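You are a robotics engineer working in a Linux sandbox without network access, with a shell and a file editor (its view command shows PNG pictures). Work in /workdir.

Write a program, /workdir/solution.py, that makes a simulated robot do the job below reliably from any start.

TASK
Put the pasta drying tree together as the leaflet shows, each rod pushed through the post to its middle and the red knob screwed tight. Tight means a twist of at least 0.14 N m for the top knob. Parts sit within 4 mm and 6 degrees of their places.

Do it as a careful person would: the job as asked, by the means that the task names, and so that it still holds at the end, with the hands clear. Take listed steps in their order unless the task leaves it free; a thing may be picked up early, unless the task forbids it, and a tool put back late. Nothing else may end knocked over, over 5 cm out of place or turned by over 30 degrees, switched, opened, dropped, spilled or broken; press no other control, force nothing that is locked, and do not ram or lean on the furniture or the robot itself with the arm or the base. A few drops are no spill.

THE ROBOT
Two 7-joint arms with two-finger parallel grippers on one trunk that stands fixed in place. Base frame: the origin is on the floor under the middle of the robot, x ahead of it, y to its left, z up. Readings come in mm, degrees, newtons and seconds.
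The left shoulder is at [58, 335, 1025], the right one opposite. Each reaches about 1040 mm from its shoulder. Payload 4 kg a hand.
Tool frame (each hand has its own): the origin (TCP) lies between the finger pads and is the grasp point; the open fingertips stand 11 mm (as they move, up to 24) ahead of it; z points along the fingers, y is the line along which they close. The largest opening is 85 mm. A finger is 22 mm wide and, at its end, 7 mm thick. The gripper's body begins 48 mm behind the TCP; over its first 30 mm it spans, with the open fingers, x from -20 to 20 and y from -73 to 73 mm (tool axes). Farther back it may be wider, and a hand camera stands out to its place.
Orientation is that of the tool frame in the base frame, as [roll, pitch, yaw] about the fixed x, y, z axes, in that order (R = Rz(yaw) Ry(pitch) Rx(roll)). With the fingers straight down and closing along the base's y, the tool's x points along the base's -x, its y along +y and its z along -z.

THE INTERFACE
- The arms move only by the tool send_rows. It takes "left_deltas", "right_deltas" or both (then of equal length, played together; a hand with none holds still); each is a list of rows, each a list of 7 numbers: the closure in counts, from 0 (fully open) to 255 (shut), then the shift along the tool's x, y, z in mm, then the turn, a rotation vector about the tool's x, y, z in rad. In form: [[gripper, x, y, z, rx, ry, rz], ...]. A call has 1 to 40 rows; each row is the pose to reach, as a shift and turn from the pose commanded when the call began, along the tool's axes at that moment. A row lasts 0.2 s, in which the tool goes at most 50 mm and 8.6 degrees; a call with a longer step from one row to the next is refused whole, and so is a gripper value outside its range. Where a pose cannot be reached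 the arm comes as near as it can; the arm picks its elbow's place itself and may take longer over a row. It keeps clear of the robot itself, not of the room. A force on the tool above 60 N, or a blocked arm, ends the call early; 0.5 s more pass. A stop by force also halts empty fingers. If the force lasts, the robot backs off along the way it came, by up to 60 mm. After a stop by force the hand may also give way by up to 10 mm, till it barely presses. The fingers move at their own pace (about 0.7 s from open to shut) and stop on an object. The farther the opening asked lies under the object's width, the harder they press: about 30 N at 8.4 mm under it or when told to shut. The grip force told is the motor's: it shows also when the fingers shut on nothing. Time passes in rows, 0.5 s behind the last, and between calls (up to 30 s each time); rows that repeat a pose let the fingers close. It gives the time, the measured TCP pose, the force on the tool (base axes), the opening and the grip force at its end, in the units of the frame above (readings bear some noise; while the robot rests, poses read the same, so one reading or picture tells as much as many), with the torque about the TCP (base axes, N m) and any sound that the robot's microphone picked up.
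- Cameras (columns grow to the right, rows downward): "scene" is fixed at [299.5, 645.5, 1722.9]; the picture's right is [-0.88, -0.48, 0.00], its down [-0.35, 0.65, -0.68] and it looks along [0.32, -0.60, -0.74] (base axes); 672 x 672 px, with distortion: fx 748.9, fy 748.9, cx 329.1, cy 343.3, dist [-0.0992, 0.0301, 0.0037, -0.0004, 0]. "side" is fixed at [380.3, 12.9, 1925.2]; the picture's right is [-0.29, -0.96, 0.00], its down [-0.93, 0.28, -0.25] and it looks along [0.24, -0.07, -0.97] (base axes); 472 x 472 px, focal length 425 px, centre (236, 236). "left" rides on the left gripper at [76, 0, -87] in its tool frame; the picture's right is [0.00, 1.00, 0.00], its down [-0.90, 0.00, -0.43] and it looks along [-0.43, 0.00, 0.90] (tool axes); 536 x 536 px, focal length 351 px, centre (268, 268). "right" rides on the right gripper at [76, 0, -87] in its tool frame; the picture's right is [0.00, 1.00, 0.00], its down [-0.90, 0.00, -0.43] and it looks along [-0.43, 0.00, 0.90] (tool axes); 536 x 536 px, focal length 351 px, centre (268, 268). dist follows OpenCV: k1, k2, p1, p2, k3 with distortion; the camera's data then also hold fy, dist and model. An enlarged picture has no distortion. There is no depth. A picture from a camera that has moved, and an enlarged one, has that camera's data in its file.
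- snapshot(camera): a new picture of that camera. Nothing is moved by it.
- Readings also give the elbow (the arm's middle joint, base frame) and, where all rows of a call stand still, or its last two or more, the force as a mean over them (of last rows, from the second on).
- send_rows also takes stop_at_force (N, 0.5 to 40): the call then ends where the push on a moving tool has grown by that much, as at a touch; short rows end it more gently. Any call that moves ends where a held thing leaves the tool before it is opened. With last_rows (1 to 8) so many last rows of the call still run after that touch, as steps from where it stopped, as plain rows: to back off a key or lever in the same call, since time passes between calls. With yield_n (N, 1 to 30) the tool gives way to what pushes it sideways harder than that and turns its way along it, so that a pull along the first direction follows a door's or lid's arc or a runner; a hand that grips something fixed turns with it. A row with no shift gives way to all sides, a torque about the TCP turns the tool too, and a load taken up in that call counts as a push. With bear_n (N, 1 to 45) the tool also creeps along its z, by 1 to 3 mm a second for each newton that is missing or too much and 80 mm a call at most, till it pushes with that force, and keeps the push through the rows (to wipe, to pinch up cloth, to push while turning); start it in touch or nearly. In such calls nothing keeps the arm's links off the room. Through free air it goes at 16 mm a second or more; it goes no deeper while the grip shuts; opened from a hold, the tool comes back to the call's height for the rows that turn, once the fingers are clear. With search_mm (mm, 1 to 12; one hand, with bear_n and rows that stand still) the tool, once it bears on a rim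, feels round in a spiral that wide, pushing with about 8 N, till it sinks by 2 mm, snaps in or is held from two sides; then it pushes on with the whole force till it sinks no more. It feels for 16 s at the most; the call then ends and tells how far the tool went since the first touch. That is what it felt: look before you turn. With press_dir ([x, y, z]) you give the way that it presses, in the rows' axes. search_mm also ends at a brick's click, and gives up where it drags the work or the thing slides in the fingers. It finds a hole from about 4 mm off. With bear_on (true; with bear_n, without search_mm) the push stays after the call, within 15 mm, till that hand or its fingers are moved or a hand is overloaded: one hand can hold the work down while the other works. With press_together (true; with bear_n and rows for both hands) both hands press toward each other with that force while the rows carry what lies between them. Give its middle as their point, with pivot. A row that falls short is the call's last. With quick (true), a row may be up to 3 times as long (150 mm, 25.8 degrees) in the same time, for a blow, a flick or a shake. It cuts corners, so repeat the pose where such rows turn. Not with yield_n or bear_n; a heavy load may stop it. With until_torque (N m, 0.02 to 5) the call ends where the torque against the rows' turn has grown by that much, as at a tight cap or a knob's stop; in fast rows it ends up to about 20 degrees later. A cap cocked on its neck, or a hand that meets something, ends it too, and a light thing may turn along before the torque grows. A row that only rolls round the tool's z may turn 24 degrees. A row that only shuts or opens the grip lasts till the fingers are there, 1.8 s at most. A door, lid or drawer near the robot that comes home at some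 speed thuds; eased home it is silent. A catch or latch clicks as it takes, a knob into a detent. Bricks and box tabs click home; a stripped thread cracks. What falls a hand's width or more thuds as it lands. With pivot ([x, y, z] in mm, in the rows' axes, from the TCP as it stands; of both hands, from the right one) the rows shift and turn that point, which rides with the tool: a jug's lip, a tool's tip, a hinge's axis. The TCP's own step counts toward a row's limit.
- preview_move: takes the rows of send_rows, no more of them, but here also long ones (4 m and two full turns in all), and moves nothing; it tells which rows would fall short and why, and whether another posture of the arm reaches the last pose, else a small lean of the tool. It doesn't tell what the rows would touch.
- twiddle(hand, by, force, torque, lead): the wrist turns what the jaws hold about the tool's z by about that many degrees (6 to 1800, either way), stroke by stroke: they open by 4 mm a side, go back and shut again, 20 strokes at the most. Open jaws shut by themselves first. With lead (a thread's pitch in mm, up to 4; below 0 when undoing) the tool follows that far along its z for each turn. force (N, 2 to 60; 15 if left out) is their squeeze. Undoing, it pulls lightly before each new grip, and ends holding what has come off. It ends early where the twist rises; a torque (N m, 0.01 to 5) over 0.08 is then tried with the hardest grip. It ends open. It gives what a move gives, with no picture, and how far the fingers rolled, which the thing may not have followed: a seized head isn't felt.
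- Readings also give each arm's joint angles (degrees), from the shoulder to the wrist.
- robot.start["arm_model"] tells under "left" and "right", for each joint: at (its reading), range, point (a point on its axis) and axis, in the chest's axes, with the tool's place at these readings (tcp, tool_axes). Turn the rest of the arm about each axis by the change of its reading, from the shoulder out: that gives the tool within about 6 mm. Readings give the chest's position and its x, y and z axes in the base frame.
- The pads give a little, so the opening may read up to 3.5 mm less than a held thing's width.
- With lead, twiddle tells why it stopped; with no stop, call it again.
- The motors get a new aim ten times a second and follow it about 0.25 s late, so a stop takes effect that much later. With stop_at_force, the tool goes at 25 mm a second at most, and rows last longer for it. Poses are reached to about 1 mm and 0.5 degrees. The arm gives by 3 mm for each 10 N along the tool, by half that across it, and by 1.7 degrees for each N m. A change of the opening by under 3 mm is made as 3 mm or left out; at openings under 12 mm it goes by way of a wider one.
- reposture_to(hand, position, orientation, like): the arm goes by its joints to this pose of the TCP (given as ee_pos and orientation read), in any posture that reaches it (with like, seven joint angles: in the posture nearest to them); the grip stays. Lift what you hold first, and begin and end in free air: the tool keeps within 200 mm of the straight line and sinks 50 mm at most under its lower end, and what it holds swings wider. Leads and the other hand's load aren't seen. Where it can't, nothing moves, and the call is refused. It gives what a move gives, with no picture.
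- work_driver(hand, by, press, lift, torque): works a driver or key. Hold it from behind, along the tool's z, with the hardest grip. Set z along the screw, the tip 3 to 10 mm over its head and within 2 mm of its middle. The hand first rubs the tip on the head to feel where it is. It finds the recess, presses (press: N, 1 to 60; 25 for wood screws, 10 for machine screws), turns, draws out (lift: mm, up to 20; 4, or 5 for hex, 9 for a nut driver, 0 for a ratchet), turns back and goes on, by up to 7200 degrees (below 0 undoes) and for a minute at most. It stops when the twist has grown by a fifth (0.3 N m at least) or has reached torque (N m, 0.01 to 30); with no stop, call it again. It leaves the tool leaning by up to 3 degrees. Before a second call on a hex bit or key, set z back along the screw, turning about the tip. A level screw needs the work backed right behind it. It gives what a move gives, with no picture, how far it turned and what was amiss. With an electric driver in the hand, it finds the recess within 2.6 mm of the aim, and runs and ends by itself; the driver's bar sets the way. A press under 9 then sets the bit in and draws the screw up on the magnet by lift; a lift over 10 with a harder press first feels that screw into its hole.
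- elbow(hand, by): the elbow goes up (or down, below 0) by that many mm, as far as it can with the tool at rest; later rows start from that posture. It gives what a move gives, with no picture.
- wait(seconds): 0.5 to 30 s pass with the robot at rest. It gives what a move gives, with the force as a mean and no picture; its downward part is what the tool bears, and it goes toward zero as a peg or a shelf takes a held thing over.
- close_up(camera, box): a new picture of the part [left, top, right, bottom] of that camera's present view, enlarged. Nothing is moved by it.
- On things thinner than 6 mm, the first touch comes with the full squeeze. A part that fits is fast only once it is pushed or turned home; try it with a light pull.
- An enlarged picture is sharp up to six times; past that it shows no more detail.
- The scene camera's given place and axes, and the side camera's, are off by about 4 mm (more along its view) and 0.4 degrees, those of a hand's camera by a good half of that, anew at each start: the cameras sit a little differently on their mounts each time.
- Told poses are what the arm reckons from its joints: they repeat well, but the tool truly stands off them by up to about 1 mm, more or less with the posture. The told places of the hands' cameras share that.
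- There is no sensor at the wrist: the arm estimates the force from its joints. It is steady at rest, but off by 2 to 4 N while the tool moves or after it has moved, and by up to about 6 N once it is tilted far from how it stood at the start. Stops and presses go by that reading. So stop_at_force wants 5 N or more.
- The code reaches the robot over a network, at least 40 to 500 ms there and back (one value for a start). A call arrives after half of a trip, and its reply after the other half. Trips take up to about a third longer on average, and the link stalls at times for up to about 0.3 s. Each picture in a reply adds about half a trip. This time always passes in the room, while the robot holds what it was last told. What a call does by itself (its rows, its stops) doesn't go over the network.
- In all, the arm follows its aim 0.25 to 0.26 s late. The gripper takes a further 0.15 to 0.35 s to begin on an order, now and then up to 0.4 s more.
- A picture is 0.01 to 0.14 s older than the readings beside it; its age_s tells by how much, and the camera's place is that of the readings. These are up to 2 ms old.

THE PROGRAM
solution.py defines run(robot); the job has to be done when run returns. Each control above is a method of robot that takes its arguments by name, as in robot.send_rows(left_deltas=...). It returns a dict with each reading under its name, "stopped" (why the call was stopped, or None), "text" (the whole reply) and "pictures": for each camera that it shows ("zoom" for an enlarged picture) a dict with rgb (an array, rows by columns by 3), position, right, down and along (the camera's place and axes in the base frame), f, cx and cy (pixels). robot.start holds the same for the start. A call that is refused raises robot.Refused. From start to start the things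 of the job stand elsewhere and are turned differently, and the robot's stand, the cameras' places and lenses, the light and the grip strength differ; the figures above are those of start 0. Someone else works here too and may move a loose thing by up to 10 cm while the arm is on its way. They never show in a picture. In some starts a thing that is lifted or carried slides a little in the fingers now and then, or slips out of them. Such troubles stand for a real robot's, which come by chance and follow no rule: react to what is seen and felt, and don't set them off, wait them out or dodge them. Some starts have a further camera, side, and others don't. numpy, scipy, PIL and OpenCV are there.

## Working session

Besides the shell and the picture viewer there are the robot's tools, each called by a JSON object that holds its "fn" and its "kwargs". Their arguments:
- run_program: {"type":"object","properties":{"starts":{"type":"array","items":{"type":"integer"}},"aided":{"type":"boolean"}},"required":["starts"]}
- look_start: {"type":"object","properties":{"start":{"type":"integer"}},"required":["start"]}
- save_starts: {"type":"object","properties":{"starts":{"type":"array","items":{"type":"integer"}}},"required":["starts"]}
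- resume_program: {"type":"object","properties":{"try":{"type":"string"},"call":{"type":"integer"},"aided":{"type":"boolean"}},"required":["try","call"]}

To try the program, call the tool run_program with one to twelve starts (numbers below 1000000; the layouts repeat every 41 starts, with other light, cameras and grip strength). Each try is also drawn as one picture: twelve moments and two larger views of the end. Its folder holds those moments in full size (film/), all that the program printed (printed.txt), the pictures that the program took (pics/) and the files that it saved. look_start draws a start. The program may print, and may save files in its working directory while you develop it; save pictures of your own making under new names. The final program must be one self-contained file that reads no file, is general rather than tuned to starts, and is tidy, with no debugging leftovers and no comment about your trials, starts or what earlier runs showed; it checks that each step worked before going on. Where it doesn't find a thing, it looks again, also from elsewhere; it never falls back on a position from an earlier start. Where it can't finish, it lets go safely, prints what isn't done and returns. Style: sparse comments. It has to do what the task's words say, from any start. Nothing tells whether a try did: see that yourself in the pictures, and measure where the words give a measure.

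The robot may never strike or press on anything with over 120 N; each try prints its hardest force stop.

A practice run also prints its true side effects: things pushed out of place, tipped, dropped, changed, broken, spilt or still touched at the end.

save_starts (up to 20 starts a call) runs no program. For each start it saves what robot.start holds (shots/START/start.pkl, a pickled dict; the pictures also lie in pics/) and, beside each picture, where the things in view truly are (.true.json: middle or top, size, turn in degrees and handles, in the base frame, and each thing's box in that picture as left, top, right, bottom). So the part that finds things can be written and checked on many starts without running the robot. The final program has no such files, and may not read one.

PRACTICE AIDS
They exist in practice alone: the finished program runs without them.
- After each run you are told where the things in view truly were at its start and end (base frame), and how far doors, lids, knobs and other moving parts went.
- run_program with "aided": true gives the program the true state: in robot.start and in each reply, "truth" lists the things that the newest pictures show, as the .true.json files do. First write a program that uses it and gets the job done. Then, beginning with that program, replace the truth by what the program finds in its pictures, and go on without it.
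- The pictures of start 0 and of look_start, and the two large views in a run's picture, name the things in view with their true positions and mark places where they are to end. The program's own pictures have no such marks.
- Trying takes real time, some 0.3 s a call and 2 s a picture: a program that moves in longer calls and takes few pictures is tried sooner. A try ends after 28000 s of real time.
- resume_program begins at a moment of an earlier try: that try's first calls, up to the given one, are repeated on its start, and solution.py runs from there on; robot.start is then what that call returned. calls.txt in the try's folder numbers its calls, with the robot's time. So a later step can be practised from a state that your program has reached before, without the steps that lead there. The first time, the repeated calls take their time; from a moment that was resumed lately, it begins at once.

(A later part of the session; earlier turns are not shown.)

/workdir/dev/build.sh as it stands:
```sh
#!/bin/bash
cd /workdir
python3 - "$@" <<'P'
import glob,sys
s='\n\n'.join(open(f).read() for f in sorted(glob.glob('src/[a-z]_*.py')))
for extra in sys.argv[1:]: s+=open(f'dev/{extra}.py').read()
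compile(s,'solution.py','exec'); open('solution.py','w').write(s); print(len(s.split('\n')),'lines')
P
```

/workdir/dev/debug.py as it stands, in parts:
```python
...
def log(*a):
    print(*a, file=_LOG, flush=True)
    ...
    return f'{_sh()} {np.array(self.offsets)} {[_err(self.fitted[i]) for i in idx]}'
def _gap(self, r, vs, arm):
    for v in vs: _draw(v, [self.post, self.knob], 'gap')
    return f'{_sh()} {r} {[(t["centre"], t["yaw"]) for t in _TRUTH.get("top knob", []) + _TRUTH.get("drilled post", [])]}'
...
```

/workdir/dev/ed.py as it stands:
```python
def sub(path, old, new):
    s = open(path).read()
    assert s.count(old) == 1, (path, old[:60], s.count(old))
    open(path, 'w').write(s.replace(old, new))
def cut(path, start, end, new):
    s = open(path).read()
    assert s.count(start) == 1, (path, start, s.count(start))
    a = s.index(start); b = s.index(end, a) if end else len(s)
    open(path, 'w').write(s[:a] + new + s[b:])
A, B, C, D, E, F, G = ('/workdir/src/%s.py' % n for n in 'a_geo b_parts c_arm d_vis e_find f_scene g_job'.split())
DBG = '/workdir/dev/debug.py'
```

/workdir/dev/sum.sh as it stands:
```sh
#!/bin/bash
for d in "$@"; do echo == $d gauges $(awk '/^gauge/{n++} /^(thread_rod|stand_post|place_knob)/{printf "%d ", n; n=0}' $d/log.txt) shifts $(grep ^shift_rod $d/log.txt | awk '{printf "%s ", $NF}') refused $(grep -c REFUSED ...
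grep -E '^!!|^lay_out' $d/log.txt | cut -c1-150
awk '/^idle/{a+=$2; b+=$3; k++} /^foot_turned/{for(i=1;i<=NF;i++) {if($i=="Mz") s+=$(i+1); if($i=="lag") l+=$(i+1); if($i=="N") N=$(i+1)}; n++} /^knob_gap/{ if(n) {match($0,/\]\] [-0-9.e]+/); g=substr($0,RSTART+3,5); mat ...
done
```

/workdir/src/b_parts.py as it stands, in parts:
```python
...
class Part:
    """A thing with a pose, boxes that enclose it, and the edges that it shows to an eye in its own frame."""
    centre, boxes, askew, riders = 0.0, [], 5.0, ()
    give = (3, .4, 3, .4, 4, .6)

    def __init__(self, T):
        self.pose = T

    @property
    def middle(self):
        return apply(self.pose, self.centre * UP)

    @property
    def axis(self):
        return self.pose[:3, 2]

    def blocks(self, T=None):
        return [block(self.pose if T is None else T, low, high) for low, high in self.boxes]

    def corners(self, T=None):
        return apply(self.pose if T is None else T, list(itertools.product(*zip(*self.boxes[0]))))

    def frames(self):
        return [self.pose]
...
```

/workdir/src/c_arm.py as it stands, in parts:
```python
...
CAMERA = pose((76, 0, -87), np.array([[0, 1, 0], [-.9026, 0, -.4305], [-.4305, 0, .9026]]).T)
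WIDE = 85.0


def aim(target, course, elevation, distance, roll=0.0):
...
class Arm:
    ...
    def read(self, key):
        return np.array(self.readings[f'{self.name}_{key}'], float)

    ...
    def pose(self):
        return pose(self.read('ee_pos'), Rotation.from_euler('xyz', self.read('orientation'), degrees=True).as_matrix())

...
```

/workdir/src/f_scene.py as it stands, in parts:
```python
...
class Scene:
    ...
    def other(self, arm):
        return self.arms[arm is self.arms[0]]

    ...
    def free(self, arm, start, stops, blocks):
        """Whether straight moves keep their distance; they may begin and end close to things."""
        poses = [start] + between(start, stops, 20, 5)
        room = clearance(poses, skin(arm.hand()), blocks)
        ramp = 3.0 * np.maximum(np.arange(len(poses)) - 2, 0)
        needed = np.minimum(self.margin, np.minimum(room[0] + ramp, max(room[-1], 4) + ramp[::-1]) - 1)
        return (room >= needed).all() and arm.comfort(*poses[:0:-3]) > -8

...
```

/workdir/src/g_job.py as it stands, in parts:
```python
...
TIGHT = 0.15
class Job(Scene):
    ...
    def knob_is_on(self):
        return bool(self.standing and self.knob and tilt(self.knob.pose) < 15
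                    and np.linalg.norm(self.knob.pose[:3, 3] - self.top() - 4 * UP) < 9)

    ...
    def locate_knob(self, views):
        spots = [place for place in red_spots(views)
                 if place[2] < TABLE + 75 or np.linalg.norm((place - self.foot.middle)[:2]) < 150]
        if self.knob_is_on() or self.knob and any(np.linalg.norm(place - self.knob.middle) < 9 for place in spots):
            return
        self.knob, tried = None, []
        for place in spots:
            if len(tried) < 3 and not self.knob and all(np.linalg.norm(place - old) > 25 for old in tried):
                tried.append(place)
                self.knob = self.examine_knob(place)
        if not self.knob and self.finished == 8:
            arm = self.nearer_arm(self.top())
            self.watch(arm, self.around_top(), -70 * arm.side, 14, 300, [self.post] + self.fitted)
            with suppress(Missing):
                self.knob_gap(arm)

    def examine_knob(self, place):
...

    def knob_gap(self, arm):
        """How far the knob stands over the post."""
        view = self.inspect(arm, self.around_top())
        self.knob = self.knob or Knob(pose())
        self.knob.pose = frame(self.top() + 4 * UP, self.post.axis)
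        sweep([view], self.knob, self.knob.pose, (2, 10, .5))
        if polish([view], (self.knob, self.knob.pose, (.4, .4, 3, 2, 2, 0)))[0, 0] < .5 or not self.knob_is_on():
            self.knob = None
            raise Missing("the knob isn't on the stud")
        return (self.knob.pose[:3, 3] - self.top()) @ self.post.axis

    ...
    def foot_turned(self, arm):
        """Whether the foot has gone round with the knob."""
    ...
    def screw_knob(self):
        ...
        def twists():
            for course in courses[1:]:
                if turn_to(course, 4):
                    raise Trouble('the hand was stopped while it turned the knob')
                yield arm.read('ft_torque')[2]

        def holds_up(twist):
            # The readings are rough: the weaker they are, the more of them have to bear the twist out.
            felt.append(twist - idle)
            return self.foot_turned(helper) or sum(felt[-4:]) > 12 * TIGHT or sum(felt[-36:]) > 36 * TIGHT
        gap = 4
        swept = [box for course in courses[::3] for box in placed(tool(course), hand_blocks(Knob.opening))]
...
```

```bash
cd /workdir; for d in runs/045_start33 runs/045_start36 runs/045_start77; do echo == $d; awk '/^widest_stroke/{p=1} p' $d/log.txt | grep -E '^(idle|foot_turned|knob_gap|widest|screw_knob)' | sed -E 's/call [0-9]+ t=[0-9.]+ cpu [0-9.]+//' | awk '/^idle/{printf "%s/%s ", $2, $3; next} /^foot_turned/{for(i=1;i<=NF;i++) {if($i=="Mz") printf "[%s", $(i+1); if($i=="lag") printf " %s] ", $(i+1)}; next} {print ""; print substr($0,1,170)}' | tail -24; done
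```

```text
== runs/045_start33

knob_gap  [[98]] 2.8717452272390545 [([744.0, -55.0, 1019.0], 115.0), ([744.0, -55.0, 877.0], -101.0)]

knob_gap  [[97]] 2.692914783724529 [([744.0, -55.0, 1019.0], 57.0), ([744.0, -55.0, 877.0], -101.0)]

knob_gap  [[95]] 2.6186673831021965 [([744.0, -55.0, 1019.0], -42.0), ([744.0, -55.0, 877.0], -103.0)]

knob_gap  [[94]] 2.0242024889407375 [([744.0, -55.0, 1018.0], -100.0), ([744.0, -55.0, 877.0], -101.0)]

knob_gap  [[60]] 0.7016603836202887 [([744.0, -55.0, 1018.0], 163.0), ([744.0, -55.0, 877.0], -102.0)]
[-0.45 0.09] [-0.29 -0.14] [0.04 -0.03] [0.02 0.32] [-0.29 0.20] [-0.15 0.21] [0.14 0.02] [0.32 -0.10] [0.46 0.04] 
knob_gap  [[60]] -1.1942199734622179 [([744.0, -55.0, 1018.0], 63.0), ([744.0, -55.0, 877.0], -103.0)]
[-0.46 0.18] [-0.12 0.06] [-0.04 0.28] [-0.17 0.02] [-0.04 -0.00] [-0.16 0.11] [0.14 -0.21] [0.03 0.16] [0.27 -0.06] 
knob_gap  [[100]] 0.8827492964638505 [([744.0, -55.0, 1017.0], -36.0), ([744.0, -55.0, 877.0], -102.0)]
[-0.46 -0.15] [-0.22 0.16] [-0.19 0.15] [-0.05 0.19] [0.12 0.10] [0.13 -0.02] [0.25 -0.01] [0.59 -0.07] [0.4 0.17] 
knob_gap  [[53]] -0.361162244942848 [([744.0, -55.0, 1017.0], -136.0), ([744.0, -55.0, 877.0], -103.0)]
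[-0.3 -0.13] [-0.38 0.28] [-0.44 0.12] [-0.23 0.00] [-0.11 0.16] [0.12 0.07] [0.23 -0.25] [0.18 -0.04] [0.39 -0.10] 
knob_gap  [[53]] -2.415169423785466 [([744.0, -55.0, 1017.0], 124.0), ([744.0, -55.0, 877.0], -103.0)]
[-0.33 0.08] [-0.27 -0.21] [-0.07 -0.30] [0.1 -0.14] [0.0 -0.07] [0.11 0.21] [0.26 0.09] [0.45 -0.20] [0.25 -0.16] 
knob_gap  [[98]] -0.2459837562880561 [([744.0, -55.0, 1016.0], 24.0), ([744.0, -55.0, 877.0], -103.0)]
[-0.27 -0.25] [-0.16 -0.07] [-0.24 -0.15] [-0.05 -0.24] [-0.03 -0.10] [0.11 -0.15] [0.6 -0.01] [0.59 0.16] [0.66 0.17] 
knob_gap  [[60]] -0.08416886643667806 [([744.0, -55.0, 1016.0], -73.0), ([744.0, -55.0, 877.0], -102.0)]

screw_knob  
== runs/045_start36

knob_gap  [[98]] 6.70488751894935 [([723.0, -3.0, 1024.0], 59.0), ([723.0, -3.0, 877.0], -124.0)]
-0.07/-0.07 0.04/-0.06 -0.11/-0.27 -0.13/-0.02 0.0/0.09 0.1/0.09 0.09/0.03 0.0/0.12 -0.07/-0.18 0.14/0.06 0.13/0.11 
knob_gap  [[94]] 6.895931200822295 [([723.0, -3.0, 1023.0], -40.0), ([723.0, -3.0, 877.0], -124.0)]

knob_gap  [[96]] 5.506685662820299 [([723.0, -3.0, 1022.0], -78.0), ([723.0, -3.0, 877.0], -125.0)]

knob_gap  [[100]] 4.108482532923983 [([723.0, -3.0, 1020.0], -117.0), ([723.0, -3.0, 877.0], -125.0)]

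knob_gap  [[95]] 2.7716156854860365 [([723.0, -3.0, 1019.0], -156.0), ([723.0, -3.0, 877.0], -124.0)]

knob_gap  [[87]] 1.127557817589239 [([723.0, -3.0, 1018.0], 165.0), ([723.0, -3.0, 877.0], -125.0)]

knob_gap  [[80]] 0.7566046459625716 [([723.0, -3.0, 1017.0], 65.0), ([723.0, -3.0, 877.0], -125.0)]
[0.03 0.23] [0.15 -0.01] [0.13 0.05] [0.19 0.03] [0.17 -0.07] [-0.01 0.18] [0.15 0.11] [0.23 0.12] [0.12 0.11] 
knob_gap  [[73]] 0.330059244509275 [([723.0, -3.0, 1017.0], -35.0), ([723.0, -3.0, 877.0], -125.0)]
[0.04 -0.07] [0.03 0.09] [0.01 0.05] [0.11 0.22] [0.03 0.03] [0.15 0.24] [0.31 0.16] [0.2 0.05] [-0.11 0.31] 
knob_gap  [[77]] 0.1187648887357524 [([722.0, -3.0, 1017.0], -135.0), ([722.0, -3.0, 877.0], -125.0)]
[0.12 0.21] [0.11 -0.01] [0.01 0.25] [0.15 -0.14] [0.18 0.23] [0.09 0.14] [0.07 0.13] [0.17 0.09] [0.07 0.26] 
knob_gap  [[77]] -0.22134175532828584 [([722.0, -3.0, 1016.0], 126.0), ([722.0, -3.0, 877.0], -124.0)]
[0.13 0.01] [-0.08 0.09] [0.1 0.05] [0.22 0.16] [0.25 0.27] [0.46 0.79] [0.46 1.23] [0.3 0.63] [0.68 1.27] 
knob_gap  [[77]] -0.4203401343244518 [([723.0, -3.0, 1016.0], 58.0), ([723.0, -3.0, 877.0], -125.0)]

screw_knob  
== runs/045_start77

knob_gap  [[98]] 6.639486251145181 [([723.0, -4.0, 1023.0], -179.0), ([723.0, -4.0, 877.0], -124.0)]

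knob_gap  [[97]] 6.039755829936439 [([723.0, -4.0, 1022.0], 40.0), ([723.0, -4.0, 877.0], -124.0)]

knob_gap  [[96]] 4.732960735784069 [([723.0, -3.0, 1021.0], 1.0), ([723.0, -3.0, 877.0], -125.0)]

knob_gap  [[98]] 3.320635134586111 [([723.0, -3.0, 1020.0], -38.0), ([723.0, -3.0, 877.0], -125.0)]

knob_gap  [[96]] 1.9368853845521123 [([723.0, -3.0, 1018.0], -77.0), ([723.0, -3.0, 877.0], -125.0)]

knob_gap  [[90]] 0.9762375412599287 [([722.0, -3.0, 1017.0], -17.0), ([722.0, -3.0, 877.0], -125.0)]

knob_gap  [[83]] 0.6270620745823274 [([723.0, -3.0, 1017.0], -117.0), ([723.0, -3.0, 877.0], -125.0)]
[-0.16 -0.03] [0.17 0.08] [-0.2 -0.15] [-0.08 0.06] [0.18 0.01] [0.17 0.07] [0.13 0.14] [0.02 0.00] [0.03 0.06] 
knob_gap  [[87]] 0.21443872976572625 [([723.0, -3.0, 1016.0], 143.0), ([723.0, -3.0, 877.0], -125.0)]
[-0.07 0.15] [-0.02 0.12] [0.06 0.09] [0.12 0.10] [0.09 -0.09] [-0.08 0.07] [0.28 0.38] [0.19 0.33] [0.59 0.96] 
knob_gap  [[77]] 0.03717840761859129 [([723.0, -3.0, 1016.0], 58.0), ([723.0, -3.0, 877.0], -125.0)]
[0.49 1.01] [0.39 0.54] [-0.02 0.19] [0.7 1.00] [0.35 0.47] [0.03 0.52] [0.64 0.62] [0.22 0.40] [0.71 0.76] 
knob_gap  [[77]] -0.032687853328136854 [([723.0, -3.0, 1016.0], 58.0), ([723.0, -3.0, 877.0], -125.0)]
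[0.59 1.17] 
knob_gap  [[93]] -0.03212549649574796 [([723.0, -3.0, 1016.0], 58.0), ([723.0, -3.0, 877.0], -125.0)]

screw_knob  
```

```bash
cd /workdir; ls runs/*/log.txt | wc -l; grep -l '^idle' runs/*/log.txt | tr '\n' ' '; ls runs/045_start33 | head -30; cat runs/045_start33/printed.txt
```

```text
54
runs/030_start58/log.txt runs/030_start59/log.txt runs/030_start60/log.txt runs/031_start48/log.txt runs/031_start57/log.txt runs/032_start57/log.txt runs/032_start82/log.txt runs/032_start83/log.txt runs/032_start86/log.txt runs/033_start85/log.txt runs/033_start88/log.txt runs/034_start90/log.txt runs/034_start91/log.txt runs/037_start20/log.txt runs/039_start22/log.txt runs/045_start33/log.txt runs/045_start36/log.txt runs/045_start77/log.txt calls.txt
d016_gauge.pkl
d018_gauge.pkl
d021_gauge.pkl
d024_rods.pkl
d026_gauge.pkl
d029_rods.pkl
d031_gauge.pkl
d034_rods.pkl
d036_gauge.pkl
d039_rods.pkl
d041_gauge.pkl
d044_rods.pkl
d046_gauge.pkl
d049_rods.pkl
d051_gauge.pkl
d054_rods.pkl
d056_gauge.pkl
d059_rods.pkl
d061_gauge.pkl
d063_gauge.pkl
d099_rods.pkl
d100_rods.pkl
d101_rods.pkl
d102_rods.pkl
film
film.png
log.txt
pics
printed.txt
The tree is put together.
time 1168.6 calls 678 cpu 106 MB 333
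```

```bash
cd /workdir; cat > dev/t_tight.py <<'E'
import glob,re,sys,numpy as np
np.set_printoptions(precision=2,suppress=True,linewidth=220)
def load(f):
    L=open(f).read().split('\n')
    idx=[i for i,l in enumerate(L) if l.startswith('widest_stroke')]
    if not idx: return None
    L=L[idx[-1]:]
    head=L[0]
    idle=[];strokes=[];cur=[];yaw=None;turned=False
    for l in L:
        if l.startswith('idle'):
            p=l.split(); 
            if not strokes and not cur and len(p)>2: idle.append((float(p[1]),float(p[2])))
        elif l.startswith('foot_turned'):
            m=re.search(r'Mz (\S+) lag (\S+)',l)
            if m: cur.append((float(m[1]),float(m[2])))
            turned|='True' in l
        elif l.startswith('knob_gap'):
            m=re.search(r'\]\] (\S+) \[\(\[[^\]]*?, (\S+)\], (\S+)\)',l)
            if m:
                y=float(m[3])
                if cur: strokes.append((np.array(cur),None if yaw is None else (yaw-y)%360,float(m[2]),turned))
                yaw=y
            elif cur: strokes.append((np.array(cur),None,None,turned))
            cur=[]
    return head,np.array(idle),strokes
if __name__=='__main__':
  for f in sorted(glob.glob('runs/*/log.txt')):
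    r=load(f)
    if not r or not len(r[1]): continue
    head,idle,st=r
    print('==',f,head[head.find('('):][:90]); print(' idle M',idle[:,0],'lag',idle[:,1])
    for s,adv,z,t in st: print('  adv',adv,z,'T' if t else '','M',s[:,0],'lag',s[:,1])
E
python3 dev/t_tight.py
```

```text
== runs/030_start58/log.txt ('right', Hold(height=24.0, pitch=55, sink=12.0, rise=0.0), np.int64(80), np.int64(-20))
 idle M [-0.18  0.02  0.13  0.19 -0.24 -0.16  0.02 -0.04  0.05  0.11] lag [-0.14 -0.12  0.08  0.16 -0.24  0.1  -0.05  0.09  0.03  0.09]
  adv 100.0 1017.0  M [ 0.01  0.18 -0.21 -0.11  0.07 -0.02  0.11  0.06  0.  ] lag [ 0.05  0.12  0.03  0.2   0.23  0.22  0.19 -0.04  0.03]
  adv 100.0 1016.0  M [-0.03 -0.12  0.02 -0.26 -0.02 -0.11  0.34  0.15 -0.05] lag [ 0.01  0.24  0.31  0.12  0.08  0.04 -0.05  0.02  0.41]
  adv 65.0 1016.0  M [ 0.11  0.15 -0.39  0.13 -0.01  0.09  0.21 -0.04  0.77] lag [0.05 0.26 0.09 0.34 0.43 0.54 0.74 0.25 0.97]
  adv 1.0 1016.0  M [ 0.54  0.24  0.38  0.45  0.16  0.38  0.4  -0.06  0.86] lag [1.05 0.76 0.69 0.94 0.63 1.37 0.85 0.29 1.27]
  adv 0.0 1016.0  M [0.58 0.27 0.37 0.23 0.29 0.63 0.24 0.22 0.59] lag [1.44 0.71 0.93 1.2  0.47 1.35 1.04 0.45 1.26]
== runs/030_start59/log.txt ('left', Hold(height=24.0, pitch=55, sink=12.0, rise=0.0), np.int64(20), np.int64(-80))
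 idle M [-0.24 -0.14 -0.27 -0.3  -0.2  -0.13 -0.04 -0.1  -0.07  0.05] lag [-0.03  0.08  0.24 -0.05  0.1  -0.19  0.12 -0.08 -0.1   0.14]
  adv 99.0 1016.0  M [-0.1  -0.04  0.1   0.05 -0.04  0.06 -0.21  0.05  0.02] lag [0.21 0.38 0.13 0.14 0.21 0.32 0.34 0.3  0.16]
  adv 2.0 1016.0  M [-0.04  0.63  0.1   0.44  0.48  0.37  0.8   0.54  0.09] lag [0.67 1.22 0.75 1.12 1.28 0.9  1.38 1.19 0.34]
== runs/030_start60/log.txt ('right', Hold(height=24.0, pitch=55, sink=12.0, rise=0.0), np.int64(80), np.int64(-20))
 idle M [ 0.1  -0.19  0.06  0.04 -0.13 -0.01 -0.27  0.   -0.17  0.11] lag [ 0.16  0.1  -0.02  0.11  0.16  0.16 -0.02  0.28  0.03 -0.01]
  adv 99.0 1016.0  M [ 0.1  -0.12  0.06 -0.07  0.08 -0.07  0.01  0.03  0.15] lag [0.31 0.22 0.23 0.   0.11 0.02 0.08 0.15 0.3 ]
  adv 4.0 1016.0  M [0.45 0.2  0.62 0.43 0.37 0.6  0.25 0.51 0.4 ] lag [1.13 0.5  1.05 0.82 0.57 0.9  0.65 1.16 0.91]
  adv 1.0 1016.0  M [0.53 0.25 0.86 0.34 0.32 0.71 0.21 0.71 0.54] lag [1.15 0.72 1.35 0.62 0.49 1.08 0.71 1.12 0.91]
== runs/031_start48/log.txt ('left', Hold(height=24.0, pitch=55, sink=12.0, rise=0.0), np.int64(20), np.int64(-80))
 idle M [-0.18 -0.11 -0.05 -0.27  0.01  0.21  0.12  0.13  0.07  0.06] lag [ 0.06 -0.03 -0.08 -0.12  0.27 -0.09  0.14  0.24 -0.25  0.08]
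  adv 100.0 1016.0  M [-0.07 -0.12  0.12  0.21  0.19 -0.02  0.09  0.16  0.21] lag [-0.05  0.06  0.16  0.02  0.07  0.25 -0.05 -0.08  0.17]
  adv 66.0 1016.0  M [ 0.25 -0.03  0.01  0.19  0.36  0.62  0.76  0.58  0.98] lag [0.23 0.24 0.15 0.26 0.41 0.61 1.08 0.75 1.54]
  adv 5.0 1016.0 T M [0.85 0.64 0.48 0.88 0.82] lag [1.57 0.99 0.48 1.46 1.07]
== runs/031_start57/log.txt ('left', Hold(height=24.0, pitch=55, sink=12.0, rise=0.0), np.int64(20), np.int64(-80))
 idle M [-0.11 -0.05  0.18  0.11 -0.01  0.11  0.18  0.18  0.03  0.06] lag [-0.1  -0.09  0.08 -0.12  0.14  0.17  0.17 -0.09  0.13  0.04]
  adv 100.0 1016.0  M [-0.01  0.07  0.1   0.22  0.26  0.27  0.28  0.15  0.31] lag [ 0.18  0.09  0.06  0.03  0.04  0.2   0.21 -0.04  0.29]
  adv 62.0 1016.0  M [-0.03  0.1   0.03  0.17  0.21  0.58  0.81  0.27  0.7 ] lag [ 0.17 -0.05  0.11  0.37  0.48  0.87  0.78  0.52  1.2 ]
  adv 0.0 1016.0  M [0.48 0.27 0.32 0.74 0.46 0.65 0.59 0.16 0.91] lag [0.95 0.52 0.48 0.96 0.81 0.97 0.72 0.39 1.41]
== runs/032_start57/log.txt ('left', Hold(height=24.0, pitch=55, sink=12.0, rise=0.0), np.int64(20), np.int64(-80))
 idle M [ 0.11 -0.04  0.1  -0.09  0.06  0.1   0.12  0.27  0.09  0.04] lag [-0.2   0.13  0.04 -0.08  0.06  0.11 -0.03  0.01 -0.11  0.21]
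  adv 100.0 1016.0  M [-0.09  0.13  0.19  0.19  0.16  0.07  0.16  0.3   0.17] lag [-0.19  0.08 -0.21  0.07  0.03  0.2  -0.25 -0.27 -0.11]
  adv 86.0 1016.0  M [ 0.01 -0.09  0.09  0.14  0.13  0.29  0.39  0.43  0.58] lag [ 0.04 -0.09  0.13  0.14  0.11  0.22  0.15  0.43  0.76]
  adv 0.0 1016.0  M [0.45 0.36 0.26 0.71 0.43 0.59 0.56] lag [0.95 0.36 0.53 0.72 0.57 0.92 0.71]
== runs/032_start82/log.txt ('right', Hold(height=24.0, pitch=55, sink=12.0, rise=0.0), np.int64(80), np.int64(-20))
 idle M [ 0.08  0.11  0.12  0.   -0.05  0.13  0.01 -0.04  0.02  0.27 -0.02] lag [-0.16 -0.14 -0.09  0.34  0.15  0.09  0.07 -0.12  0.02  0.02 -0.03]
  adv 100.0 1016.0  M [ 0.    0.27  0.04  0.06 -0.02  0.02  0.11  0.16  0.02] lag [ 0.07 -0.02 -0.15 -0.04 -0.13 -0.08  0.14  0.09 -0.1 ]
  adv 74.0 1016.0  M [-0.03 -0.12  0.22 -0.03  0.11  0.05  0.08  0.61  0.39] lag [0.2  0.06 0.08 0.09 0.24 0.45 0.66 1.19 0.9 ]
  adv 0.0 1016.0  M [0.72 0.58] lag [0.9  0.94]
== runs/032_start83/log.txt ('right', Hold(height=24.0, pitch=55, sink=12.0, rise=0.0), np.int64(80), np.int64(-20))
 idle M [-0.26 -0.02 -0.19 -0.14 -0.13 -0.17 -0.05 -0.28 -0.12 -0.23 -0.17] lag [ 0.2   0.06 -0.06  0.19 -0.12 -0.06  0.06 -0.02  0.13  0.02  0.01]
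  adv 100.0 1016.0  M [-0.21 -0.21 -0.05 -0.26 -0.16 -0.27 -0.11 -0.38 -0.18] lag [ 0.08  0.04  0.09  0.12  0.13 -0.1   0.05 -0.08  0.17]
  adv 62.0 1016.0  M [-0.23 -0.31 -0.22 -0.06 -0.05  0.26  0.03  0.37 -0.03] lag [ 0.05  0.12 -0.01  0.5   0.61  0.78  0.49  1.1   0.86]
  adv 1.0 1016.0  M [ 0.11  0.21  0.32  0.18  0.3   0.09 -0.12  0.38  0.18] lag [0.65 0.44 0.99 0.46 0.91 0.87 0.53 1.3  0.8 ]
  adv 0.0 1016.0  M [0.21 0.16 0.34 0.09] lag [0.55 0.48 1.05 0.56]
== runs/032_start86/log.txt ('right', Hold(height=24.0, pitch=55, sink=12.0, rise=0.0), np.int64(70), np.int64(-30))
 idle M [ 0.   -0.21  0.07 -0.04 -0.13 -0.1  -0.1   0.    0.07  0.07] lag [-0.06 -0.09  0.24  0.18  0.3  -0.14 -0.03  0.22 -0.04  0.14]
  adv 100.0 1017.0  M [-0.01 -0.14  0.   -0.08  0.13  0.08  0.17 -0.06  0.11] lag [ 0.21  0.22 -0.11 -0.04  0.27  0.08 -0.06  0.16  0.01]
  adv 100.0 1016.0  M [-0.06 -0.23 -0.19  0.01 -0.05 -0.09 -0.09  0.02 -0.07] lag [ 0.17 -0.11  0.15  0.16  0.13  0.24  0.41  0.22  0.13]
  adv 64.0 1016.0  M [-0.2  -0.04  0.12 -0.04  0.14  0.76  0.6   0.22] lag [ 0.05 -0.08  0.23  0.34  0.36  1.52  1.16  0.89]
== runs/033_start85/log.txt ('left', Hold(height=24.0, pitch=55, sink=12.0, rise=0.0), np.int64(20), np.int64(-80))
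 idle M [-0.23 -0.16 -0.16 -0.32 -0.16 -0.11 -0.08 -0.17 -0.28 -0.11] lag [-0.23  0.01  0.28  0.15 -0.06 -0.14 -0.02 -0.02  0.13  0.  ]
  adv 65.0 1016.0  M [-0.45 -0.26 -0.12 -0.23  0.17  0.37 -0.1   0.02  0.24] lag [0.25 0.08 0.25 0.1  0.43 0.82 0.79 0.55 0.96]
  adv 0.0 1016.0  M [ 0.35  0.22  0.27  0.11 -0.22  0.28 -0.07  0.05  0.3 ] lag [0.95 0.52 0.93 0.59 0.27 0.74 0.42 0.7  0.91]
  adv 0.0 1016.0  M [0.33 0.24 0.35] lag [0.71 0.42 1.19]
== runs/033_start88/log.txt ('right', Hold(height=24.0, pitch=55, sink=12.0, rise=0.0), np.int64(80), np.int64(-20))
 idle M [ 0.18  0.2   0.18  0.05 -0.02  0.09  0.13  0.04  0.22 -0.06  0.03] lag [-0.21 -0.2   0.03  0.14  0.15  0.04 -0.16  0.08  0.08  0.23  0.16]
  adv 100.0 1017.0  M [ 0.15  0.13  0.17 -0.01  0.18  0.13  0.02  0.1   0.07] lag [ 0.23 -0.12  0.18 -0.11  0.16 -0.08  0.18  0.39  0.06]
  adv 99.0 1016.0  M [ 0.12  0.14 -0.04  0.13  0.08  0.11  0.09  0.09  0.14] lag [ 0.24  0.11  0.05 -0.03 -0.    0.39  0.31  0.32  0.03]
  adv 68.0 1016.0  M [0.12 0.17 0.   0.1  0.25 0.31 0.42 0.51 0.59] lag [ 0.3  -0.09  0.06  0.13  0.44  0.35  0.72  1.09  0.94]
  adv 0.0 1016.0  M [0.65] lag [0.81]
== runs/034_start90/log.txt ('right', Hold(height=24.0, pitch=55, sink=12.0, rise=0.0), np.int64(90), np.int64(-10))
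 idle M [ 0.34  0.    0.18  0.2   0.04  0.08  0.14  0.06 -0.04 -0.1 ] lag [-0.03  0.05 -0.08  0.21  0.    0.28  0.12  0.09 -0.11 -0.14]
  adv 69.0 1016.0  M [0.04 0.25 0.25 0.14 0.05 0.07 0.29 0.67 0.31] lag [-0.03  0.05 -0.14  0.27  0.57  0.5   0.99  1.25  0.37]
  adv 0.0 1016.0  M [0.41 0.8 ] lag [0.55 1.48]
== runs/034_start91/log.txt ('right', Hold(height=24.0, pitch=55, sink=12.0, rise=0.0), np.int64(80), np.int64(-20))
 idle M [ 0.04  0.12  0.06  0.03 -0.07  0.1   0.05  0.19  0.14  0.16] lag [-0.09 -0.1  -0.02  0.25  0.1  -0.19 -0.13 -0.04  0.25 -0.18]
  adv 100.0 1017.0  M [-0.01  0.19  0.11  0.22  0.16 -0.01  0.19  0.16  0.2 ] lag [ 0.13  0.14  0.01  0.06  0.03 -0.02  0.01 -0.04  0.11]
  adv 99.0 1016.0  M [0.19 0.06 0.09 0.08 0.09 0.04 0.13 0.25 0.31] lag [ 0.05  0.12 -0.05  0.2  -0.03  0.22 -0.01  0.36  0.07]
  adv 68.0 1016.0  M [-0.04  0.14  0.2   0.22  0.31  0.36  0.45  1.16] lag [0.21 0.29 0.09 0.42 0.27 0.54 0.54 1.49]
== runs/037_start20/log.txt ('left', Hold(height=24.0, pitch=55, sink=12.0, rise=0.0), np.int64(10), np.int64(-90))
 idle M [-0.11 -0.2  -0.02  0.17 -0.18 -0.15 -0.19  0.06  0.06  0.1 ] lag [ 0.23 -0.05 -0.08  0.19 -0.01  0.07 -0.19  0.12  0.05  0.26]
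  adv 100.0 1017.0  M [-0.1  -0.07 -0.26 -0.18  0.01 -0.14  0.07 -0.08 -0.06] lag [-0.12  0.19  0.   -0.08 -0.02  0.3   0.09  0.26  0.24]
  adv 100.0 1016.0  M [-0.12  0.15 -0.25 -0.09 -0.12  0.   -0.14  0.02  0.03] lag [ 0.17  0.18 -0.11  0.1   0.01  0.18  0.18 -0.05  0.2 ]
  adv 76.0 1016.0  M [-0.13 -0.25 -0.15 -0.22  0.07  0.15  0.27  0.39  0.63] lag [0.21 0.18 0.29 0.26 0.31 0.61 0.78 0.66 1.16]
  adv 0.0 1016.0  M [0.72] lag [1.48]
== runs/039_start22/log.txt ('left', Hold(height=24.0, pitch=55, sink=12.0, rise=0.0), np.int64(20), np.int64(-80))
 idle M [0.05 0.07 0.15 0.17 0.09 0.29 0.12 0.13 0.1  0.08] lag [ 0.1   0.11 -0.11 -0.11  0.07  0.21  0.01  0.24 -0.17  0.06]
  adv 2.0 1016.0  M [0.39 0.9  0.61 0.67] lag [1.11 1.85 1.43 1.09]
== runs/045_start33/log.txt ('right', Hold(height=24.0, pitch=45, sink=12.0, rise=0.0), np.int64(80), np.int64(-20))
 idle M [-0.29 -0.21 -0.23 -0.18 -0.22 -0.2  -0.13  0.21  0.19  0.29  0.47] lag [-0.04 -0.06 -0.14 -0.1  -0.02 -0.15  0.    0.08 -0.08 -0.2  -0.26]
  adv 100.0 1018.0  M [-0.45 -0.29  0.04  0.02 -0.29 -0.15  0.14  0.32  0.46] lag [ 0.09 -0.14 -0.03  0.32  0.2   0.21  0.02 -0.1   0.04]
  adv 99.0 1017.0  M [-0.46 -0.12 -0.04 -0.17 -0.04 -0.16  0.14  0.03  0.27] lag [ 0.18  0.06  0.28  0.02 -0.    0.11 -0.21  0.16 -0.06]
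  adv 100.0 1017.0  M [-0.46 -0.22 -0.19 -0.05  0.12  0.13  0.25  0.59  0.4 ] lag [-0.15  0.16  0.15  0.19  0.1  -0.02 -0.01 -0.07  0.17]
  adv 100.0 1017.0  M [-0.3  -0.38 -0.44 -0.23 -0.11  0.12  0.23  0.18  0.39] lag [-0.13  0.28  0.12  0.    0.16  0.07 -0.25 -0.04 -0.1 ]
  adv 100.0 1016.0  M [-0.33 -0.27 -0.07  0.1   0.    0.11  0.26  0.45  0.25] lag [ 0.08 -0.21 -0.3  -0.14 -0.07  0.21  0.09 -0.2  -0.16]
  adv 97.0 1016.0  M [-0.27 -0.16 -0.24 -0.05 -0.03  0.11  0.6   0.59  0.66] lag [-0.25 -0.07 -0.15 -0.24 -0.1  -0.15 -0.01  0.16  0.17]
== runs/045_start36/log.txt ('right', Hold(height=24.0, pitch=55, sink=12.0, rise=0.0), np.int64(80), np.int64(-20))
 idle M [-0.07  0.04 -0.11 -0.13  0.    0.1   0.09  0.   -0.07  0.14  0.13] lag [-0.07 -0.06 -0.27 -0.02  0.09  0.09  0.03  0.12 -0.18  0.06  0.11]
  adv 100.0 1017.0  M [ 0.03  0.15  0.13  0.19  0.17 -0.01  0.15  0.23  0.12] lag [ 0.23 -0.01  0.05  0.03 -0.07  0.18  0.11  0.12  0.11]
  adv 100.0 1017.0  M [ 0.04  0.03  0.01  0.11  0.03  0.15  0.31  0.2  -0.11] lag [-0.07  0.09  0.05  0.22  0.03  0.24  0.16  0.05  0.31]
  adv 99.0 1016.0  M [0.12 0.11 0.01 0.15 0.18 0.09 0.07 0.17 0.07] lag [ 0.21 -0.01  0.25 -0.14  0.23  0.14  0.13  0.09  0.26]
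  adv 68.0 1016.0  M [ 0.13 -0.08  0.1   0.22  0.25  0.46  0.46  0.3   0.68] lag [0.01 0.09 0.05 0.16 0.27 0.79 1.23 0.63 1.27]
== runs/045_start77/log.txt ('right', Hold(height=24.0, pitch=55, sink=12.0, rise=0.0), np.int64(80), np.int64(-20))
 idle M [-0.22 -0.22  0.    0.08  0.05  0.09  0.   -0.2  -0.07 -0.11  0.21] lag [ 0.09  0.14 -0.03 -0.06 -0.05 -0.2   0.06  0.05  0.09  0.05  0.03]
  adv 100.0 1016.0  M [-0.16  0.17 -0.2  -0.08  0.18  0.17  0.13  0.02  0.03] lag [-0.03  0.08 -0.15  0.06  0.01  0.07  0.14  0.    0.06]
  adv 85.0 1016.0  M [-0.07 -0.02  0.06  0.12  0.09 -0.08  0.28  0.19  0.59] lag [ 0.15  0.12  0.09  0.1  -0.09  0.07  0.38  0.33  0.96]
  adv 0.0 1016.0  M [ 0.49  0.39 -0.02  0.7   0.35  0.03  0.64  0.22  0.71] lag [1.01 0.54 0.19 1.   0.47 0.52 0.62 0.4  0.76]
  adv 0.0 1016.0  M [0.59] lag [1.17]
```

```bash
cd /workdir/dev; cat > t_tight2.py <<'E'
from t_tight import *
for f in sorted(glob.glob('../runs/*/log.txt')):
    r=load(f)
    if not r or not len(r[1]): continue
    head,idle,st=r
    idle=idle[-9:]
    line=np.polyval(np.polyfit(range(9),idle[:,0],1),range(9))
    out=[]
    for name in ('lag','both'):
        felt=[];free=[];fire=None;tag=[]
        for k,(s,adv,z,t) in enumerate(st):
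            for j,(M,l) in enumerate(s):
                a=(l-idle[:,1].mean())/1.7
                felt.append(a if name=='lag' else (a+M-line[j])/2)
                m4=sum(felt[-4:])/4; m36=sum(felt[-27:])/27
                if adv>=96: free.append((m4,m36))
                if fire is None and (m4>.375 or m36>.15*1.33): fire=(k,j,adv)
        out.append(f'{name} free {np.max(free,0) if free else ""} fire {fire} of {len(st)}')
    print(f[8:20],' | '.join(out))
E
python3 t_tight2.py; grep -m2 -E '^knob_gap' ../runs/045_start33/log.txt
```

```text
030_start58/ lag free [0.11 0.04] fire (3, 0, 1.0) of 5 | both free [0.06 0.02] fire (3, 0, 1.0) of 5
030_start59/ lag free [0.16 0.04] fire (1, 2, 2.0) of 2 | both free [0.16 0.04] fire (1, 3, 2.0) of 2
030_start60/ lag free [0.07 0.01] fire (1, 2, 4.0) of 3 | both free [0.07 0.02] fire (1, 2, 4.0) of 3
031_start48/ lag free [0.06 0.01] fire (1, 7, 66.0) of 3 | both free [0.09 0.02] fire (1, 6, 66.0) of 3
031_start57/ lag free [0.07 0.01] fire (1, 8, 62.0) of 3 | both free [0.11 0.02] fire (1, 8, 62.0) of 3
032_start57/ lag free [-0.01 -0.  ] fire (2, 5, 0.0) of 3 | both free [0.05 0.  ] fire (2, 3, 0.0) of 3
032_start82/ lag free [0. 0.] fire (1, 8, 74.0) of 3 | both free [0.02 0.  ] fire (2, 0, 0.0) of 3
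032_start83/ lag free [0.05 0.01] fire (1, 7, 62.0) of 4 | both free [0.02 0.  ] fire (1, 7, 62.0) of 4
032_start86/ lag free [0.1  0.01] fire (2, 6, 64.0) of 3 | both free [0.05 0.01] fire (2, 6, 64.0) of 3
033_start85/ lag free  fire (0, 8, 65.0) of 3 | both free  fire (1, 0, 0.0) of 3
033_start88/ lag free [0.11 0.02] fire (2, 8, 68.0) of 4 | both free [0.08 0.02] fire (2, 8, 68.0) of 4
034_start90/ lag free  fire (0, 7, 69.0) of 2 | both free  fire (0, 8, 69.0) of 2
034_start91/ lag free [0.1  0.03] fire (2, 7, 68.0) of 3 | both free [0.08 0.03] fire (2, 7, 68.0) of 3
037_start20/ lag free [0.11 0.02] fire (2, 8, 76.0) of 4 | both free [0.06 0.  ] fire (2, 8, 76.0) of 4
039_start22/ lag free  fire (0, 1, 2.0) of 1 | both free  fire (0, 2, 2.0) of 1
045_start33/ lag free [0.17 0.1 ] fire None of 6 | both free [0.16 0.04] fire None of 6
045_start36/ lag free [0.11 0.06] fire (3, 7, 68.0) of 4 | both free [0.11 0.08] fire (3, 8, 68.0) of 4
045_start77/ lag free [0.05 0.01] fire (2, 0, 0.0) of 4 | both free [0.08 0.01] fire (2, 0, 0.0) of 4
knob_gap call 385 t=740.9 cpu 0.1 [[95]] 6.826496639290725 [([744.0, -55.0, 1024.0], -30.0), ([744.0, -55.0, 877.0], -102.0)]
knob_gap call 390 t=752.0 cpu 0.1 [[97]] 7.128523528723562 [([744.0, -55.0, 1024.0], -30.0), ([744.0, -55.0, 877.0], -102.0)]
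```

```bash
cd /workdir/dev; cat > /tmp/e1.py <<'E'
from ed import *
sub(C, "WIDE = 85.0\n", "WIDE = 85.0\nDEGREES_PER_NM = 1.7\n")
sub(C, '''    @property
    def cramped(self):''', '''    @property
    def twist(self):
        """The torque about the upright, told by how far the arm gives: the torque reading drifts with the posture."""
        lag = Rotation.from_matrix(self.pose[:3, :3] @ self.goal[:3, :3].T).as_rotvec(degrees=True)
        return lag[2] / DEGREES_PER_NM

    @property
    def cramped(self):''')
sub(G, "                yield arm.read('ft_torque')[2]\n", "                yield arm.twist\n")
sub(G, '''            felt.append(twist - idle)
            return self.foot_turned(helper) or sum(felt[-4:]) > 12 * TIGHT or sum(felt[-36:]) > 36 * TIGHT
''', '''            felt.append(twist - idle - TIGHT)
            return self.foot_turned(helper) or np.cumsum(felt[::-1]).max() > 1
''')
sub(G, "    def knob_gap(self, arm):\n", "    def knob_gap(self, arm, least=.5):\n")
sub(G, "(.4, .4, 3, 2, 2, 0)))[0, 0] < .5 or not self.knob_is_on():", "(.4, .4, 3, 2, 2, 0)))[0, 0] < least or not self.knob_is_on():")
sub(G, '''        with suppress(Missing):
            return self.knob_gap(self.other(arm))
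''', '''        with suppress(Missing):
            return self.knob_gap(self.other(arm), .7)
''')
sub(DBG, "def _gap(self, r, vs, arm):", "def _gap(self, r, vs, arm, *a):")
E
PYTHONPATH=. python3 /tmp/e1.py; ./build.sh debug; python3 -c "import scipy; print(scipy.__version__)"; grep -n "as_rotvec" ../src/*.py; cat > t_tight3.py <<'E'
from t_tight import *
for f in sorted(glob.glob('../runs/*/log.txt')):
    r=load(f)
    if not r or not len(r[1]): continue
    head,idle,st=r
    idle=idle[-9:]
    felt=[];free=[0];fire=None
    for k,(s,adv,z,t) in enumerate(st):
        for j,(M,l) in enumerate(s):
            felt.append((l-idle[:,1].mean())/1.7-.15)
            c=np.cumsum(felt[::-1]).max()
            if adv>=96: free.append(c)
            if fire is None and c>1: fire=(k,j,adv)
    print(f[8:20],round(max(free),2),fire,len(st),round(c,2))
E
python3 t_tight3.py
```

```text
2182 lines
1.16.1
../src/a_geo.py:110:    return np.r_[D[:3, 3], np.degrees(Rotation.from_matrix(D[:3, :3]).as_rotvec())]
../src/c_arm.py:68:        lag = Rotation.from_matrix(self.pose[:3, :3] @ self.goal[:3, :3].T).as_rotvec(degrees=True)
030_start58/ 0.08 (3, 0, 1.0) 5 7.93
030_start59/ 0.06 (1, 2, 2.0) 2 3.7
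030_start60/ 0 (1, 3, 4.0) 3 5.69
031_start48/ 0 (1, 7, 66.0) 3 4.25
031_start57/ 0 (1, 8, 62.0) 3 4.05
032_start57/ 0 (2, 3, 0.0) 3 1.95
032_start82/ 0 (1, 8, 74.0) 3 1.89
032_start83/ 0 (1, 7, 62.0) 4 5.16
032_start86/ 0.04 (2, 6, 64.0) 3 1.51
033_start85/ 0 (0, 8, 65.0) 3 4.08
033_start88/ 0.03 (2, 8, 68.0) 4 1.36
034_start90/ 0 (0, 7, 69.0) 2 2.12
034_start91/ 0.07 (2, 7, 68.0) 3 1.19
037_start20/ 0.0 (2, 8, 76.0) 4 1.9
039_start22/ 0 (0, 1, 2.0) 1 2.54
045_start33/ 0.15 None 6 0.01
045_start36/ 0.03 (3, 7, 68.0) 4 1.7
045_start77/ 0 (2, 1, 0.0) 4 3.01
```

{"fn": "run_program", "kwargs": {"starts": [33,29], "aided": true}}

```text
start 33: the program ran to its end; ended at 1143 s after 688 calls; force stops 0; side effects: none; picture: runs/046_start33/film.png
truly, at the start (base frame, mm): marble foot middle [744.0, -55.0, 755.0], turned -12.0 degrees; drilled post middle [681.0, 144.0, 766.0], turned -89.0 degrees; drying rod middle [677.0, 347.0, 769.0], turned -89.0 degrees; drying rod middle [678.0, 302.0, 769.0], turned -89.0 degrees; drying rod middle [678.0, 257.0, 769.0], turned -89.0 degrees; drying rod middle [679.0, 212.0, 769.0], turned -89.0 degrees; drying rod middle [691.0, -452.0, 769.0], turned -85.0 degrees; drying rod middle [687.0, -408.0, 769.0], turned -85.0 degrees; drying rod middle [683.0, -363.0, 769.0], turned -85.0 degrees; drying rod middle [679.0, -318.0, 769.0], turned -85.0 degrees; top knob middle [714.0, -154.0, 761.0], turned 10.0 degrees; rod board middle [682.0, -348.0, 755.0], turned -85.0 degrees; post board middle [679.0, 242.0, 755.0], turned -89.0 degrees
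truly, at the end (base frame, mm): marble foot middle [744.0, -55.0, 755.0], turned -12.0 degrees; drilled post middle [744.0, -55.0, 877.0], turned -103.0 degrees; drying rod middle [742.0, -55.0, 970.0], turned -104.0 degrees; drying rod middle [744.0, -55.0, 930.0], turned -103.0 degrees; drying rod middle [742.0, -55.0, 890.0], turned -103.0 degrees; drying rod middle [743.0, -55.0, 850.0], turned -103.0 degrees; drying rod middle [743.0, -56.0, 830.0], turned -13.0 degrees; drying rod middle [743.0, -56.0, 870.0], turned -14.0 degrees; drying rod middle [743.0, -56.0, 910.0], turned -13.0 degrees; drying rod middle [743.0, -55.0, 950.0], turned -14.0 degrees; top knob middle [744.0, -55.0, 1016.0], turned -53.0 degrees; rod board middle [682.0, -348.0, 755.0], turned -85.0 degrees
The tree is put together.
time 1142.5 calls 688 cpu 94 MB 327

start 29: the program ran to its end; ended at 935 s after 525 calls; force stops 0; side effects: none; picture: runs/046_start29/film.png
truly, at the start (base frame, mm): marble foot middle [744.0, 52.0, 755.0], turned -162.0 degrees; drilled post middle [684.0, 246.0, 766.0], turned -86.0 degrees; drying rod middle [669.0, 448.0, 769.0], turned -86.0 degrees; drying rod middle [672.0, 404.0, 769.0], turned -86.0 degrees; drying rod middle [676.0, 359.0, 769.0], turned -86.0 degrees; drying rod middle [679.0, 314.0, 769.0], turned -86.0 degrees; drying rod middle [698.0, -329.0, 769.0], turned -92.0 degrees; drying rod middle [700.0, -284.0, 769.0], turned -92.0 degrees; drying rod middle [701.0, -239.0, 769.0], turned -92.0 degrees; drying rod middle [703.0, -194.0, 769.0], turned -92.0 degrees; top knob middle [613.0, -98.0, 770.0], turned 171.0 degrees; post board middle [677.0, 344.0, 755.0], turned -86.0 degrees; rod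 board middle [702.0, -224.0, 755.0], turned -92.0 degrees
truly, at the end (base frame, mm): marble foot middle [744.0, 52.0, 755.0], turned -164.0 degrees; drilled post middle [744.0, 52.0, 877.0], turned -163.0 degrees; drying rod middle [743.0, 54.0, 930.0], turned -163.0 degrees; drying rod middle [744.0, 51.0, 970.0], turned -163.0 degrees; drying rod middle [743.0, 54.0, 890.0], turned -163.0 degrees; drying rod middle [744.0, 51.0, 850.0], turned -164.0 degrees; drying rod middle [745.0, 52.0, 950.0], turned -73.0 degrees; drying rod middle [745.0, 52.0, 910.0], turned -72.0 degrees; drying rod middle [745.0, 52.0, 870.0], turned -72.0 degrees; drying rod middle [744.0, 52.0, 830.0], turned -73.0 degrees; top knob middle [744.0, 52.0, 1016.0], turned 168.0 degrees; post board middle [677.0, 343.0, 755.0], turned -86.0 degrees
The tree is put together.
time 934.7 calls 525 cpu 48 MB 323
```

```bash
cd /workdir; python3 dev/t_tight.py | grep -A12 '046_'; dev/sum.sh runs/046_start33 runs/046_start29; for d in runs/046_start33 runs/046_start29; do grep -E '^knob_gap' $d/log.txt | cut -c1-150 | head -2; done
```

```text
== runs/046_start29/log.txt ('left', Hold(height=24.0, pitch=45, sink=12.0, rise=0.0), np.int64(20), np.int64(-80))
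 idle M [ 0.07  0.12  0.12  0.29  0.08  0.32  0.16  0.23  0.03 -0.03] lag [ 0.13 -0.05  0.18  0.13 -0.16 -0.12  0.07 -0.08 -0.22  0.03]
  adv 82.0 1016.0  M [0.1  0.16 0.24 0.25 0.11 0.32 0.39 0.89 0.52] lag [ 0.22 -0.02 -0.04  0.1   0.11  0.25  0.5   1.6   0.81]
== runs/046_start33/log.txt ('right', Hold(height=24.0, pitch=45, sink=12.0, rise=0.0), np.int64(80), np.int64(-20))
 idle M [-0.1  -0.24 -0.27 -0.24 -0.16  0.07  0.02  0.18  0.27  0.29] lag [-0.    0.02 -0.11 -0.05  0.16 -0.    0.01 -0.15 -0.01 -0.01]
  adv 100.0 1018.0  M [-0.48 -0.23 -0.11 -0.18  0.02  0.31  0.33  0.23  0.4 ] lag [ 0.08 -0.21  0.16 -0.06 -0.07 -0.03  0.02  0.03 -0.06]
  adv 98.0 1017.0  M [-0.27 -0.11 -0.12 -0.05  0.1   0.49  0.1   0.48  0.42] lag [ 0.08  0.12 -0.04  0.02 -0.24 -0.23 -0.02 -0.14  0.07]
  adv 100.0 1017.0  M [-0.25 -0.13 -0.06 -0.04 -0.05  0.21  0.4   0.39  0.4 ] lag [-0.05 -0.17 -0.11 -0.11 -0.07 -0.03  0.11 -0.24 -0.24]
  adv 100.0 1017.0  M [-0.25 -0.25 -0.25 -0.16  0.21  0.06  0.3   0.35  0.38] lag [-0.26 -0.25 -0.04 -0.16 -0.09 -0.07 -0.19 -0.15 -0.17]
  adv 100.0 1016.0  M [-0.29 -0.3  -0.31 -0.11 -0.13  0.15  0.31  0.48  0.45] lag [-0.31 -0.27 -0.13 -0.24 -0.17 -0.3  -0.22 -0.44 -0.47]
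  adv 45.0 1016.0  M [-0.1  -0.37 -0.08  0.09  0.09  0.45  0.46  0.55  0.8 ] lag [-0.32 -0.34  0.    0.12 -0.17  0.58  0.11  0.49  0.4 ]
  adv 359.0 1016.0  M [-0.05  0.    0.25  0.04 -0.03  0.42  0.41  0.56  0.84] lag [0.51 0.06 0.7  0.29 0.04 0.41 0.28 0.29 0.39]
  adv 1.0 1016.0  M [0.19] lag [0.52]
== runs/046_start33 gauges 2 1 1 1 1 1 1 1 2 2 shifts refused 0 footturn 0 blind 0
lay_out call 118 t=266.5 cpu 37.4 
!! knob_gap call 559 t=995.9: the knob isn't on the stud
!! knob_gap call 584 t=1021.0: the knob isn't on the stud
!! knob_gap call 609 t=1046.5: the knob isn't on the stud
!! knob_gap call 634 t=1072.0: the knob isn't on the stud
!! knob_gap call 659 t=1097.0: the knob isn't on the stud
0.05/-0.00 g1.399 y | 0.13/-0.02 g0.686 y | 0.11/-0.05 g0.231 y | 0.06/-0.08 g-0.06 y | 0.05/-0.16 g-0.41 y-8.0 | 0.23/0.07 g-0.54 y-53.0 | 0.29/0.20 g-0.53 y-52.0 | 0.21/0.31 g-0.32 y-53.0 | N 29.6 10
== runs/046_start29 gauges 2 1 1 1 1 1 1 1 1 2 shifts 0 2 4 refused 0 footturn 0 blind 0
0.19/0.24 g0.229 y167.0 | N 42.6 10
knob_gap call 379 t=705.5 cpu 0.1 [[98]] 7.071496295421626 [([743.0, -55.0, 1024.0], -51.0), ([743.0, -55.0, 877.0], -102.0)]
knob_gap call 382 t=708.9 cpu 0.1 [[98]] 6.888032428760601 [([743.0, -55.0, 1024.0], -51.0), ([743.0, -55.0, 877.0], -102.0)]
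knob_gap call 324 t=567.6 cpu 0.1 [[93]] 7.584245850777247 [([744.0, 52.0, 1024.0], 170.0), ([744.0, 52.0, 877.0], -162.0)]
knob_gap call 327 t=569.2 cpu 0.1 [[94]] 7.747070990479997 [([744.0, 52.0, 1024.0], 170.0), ([744.0, 52.0, 877.0], -162.0)]
```

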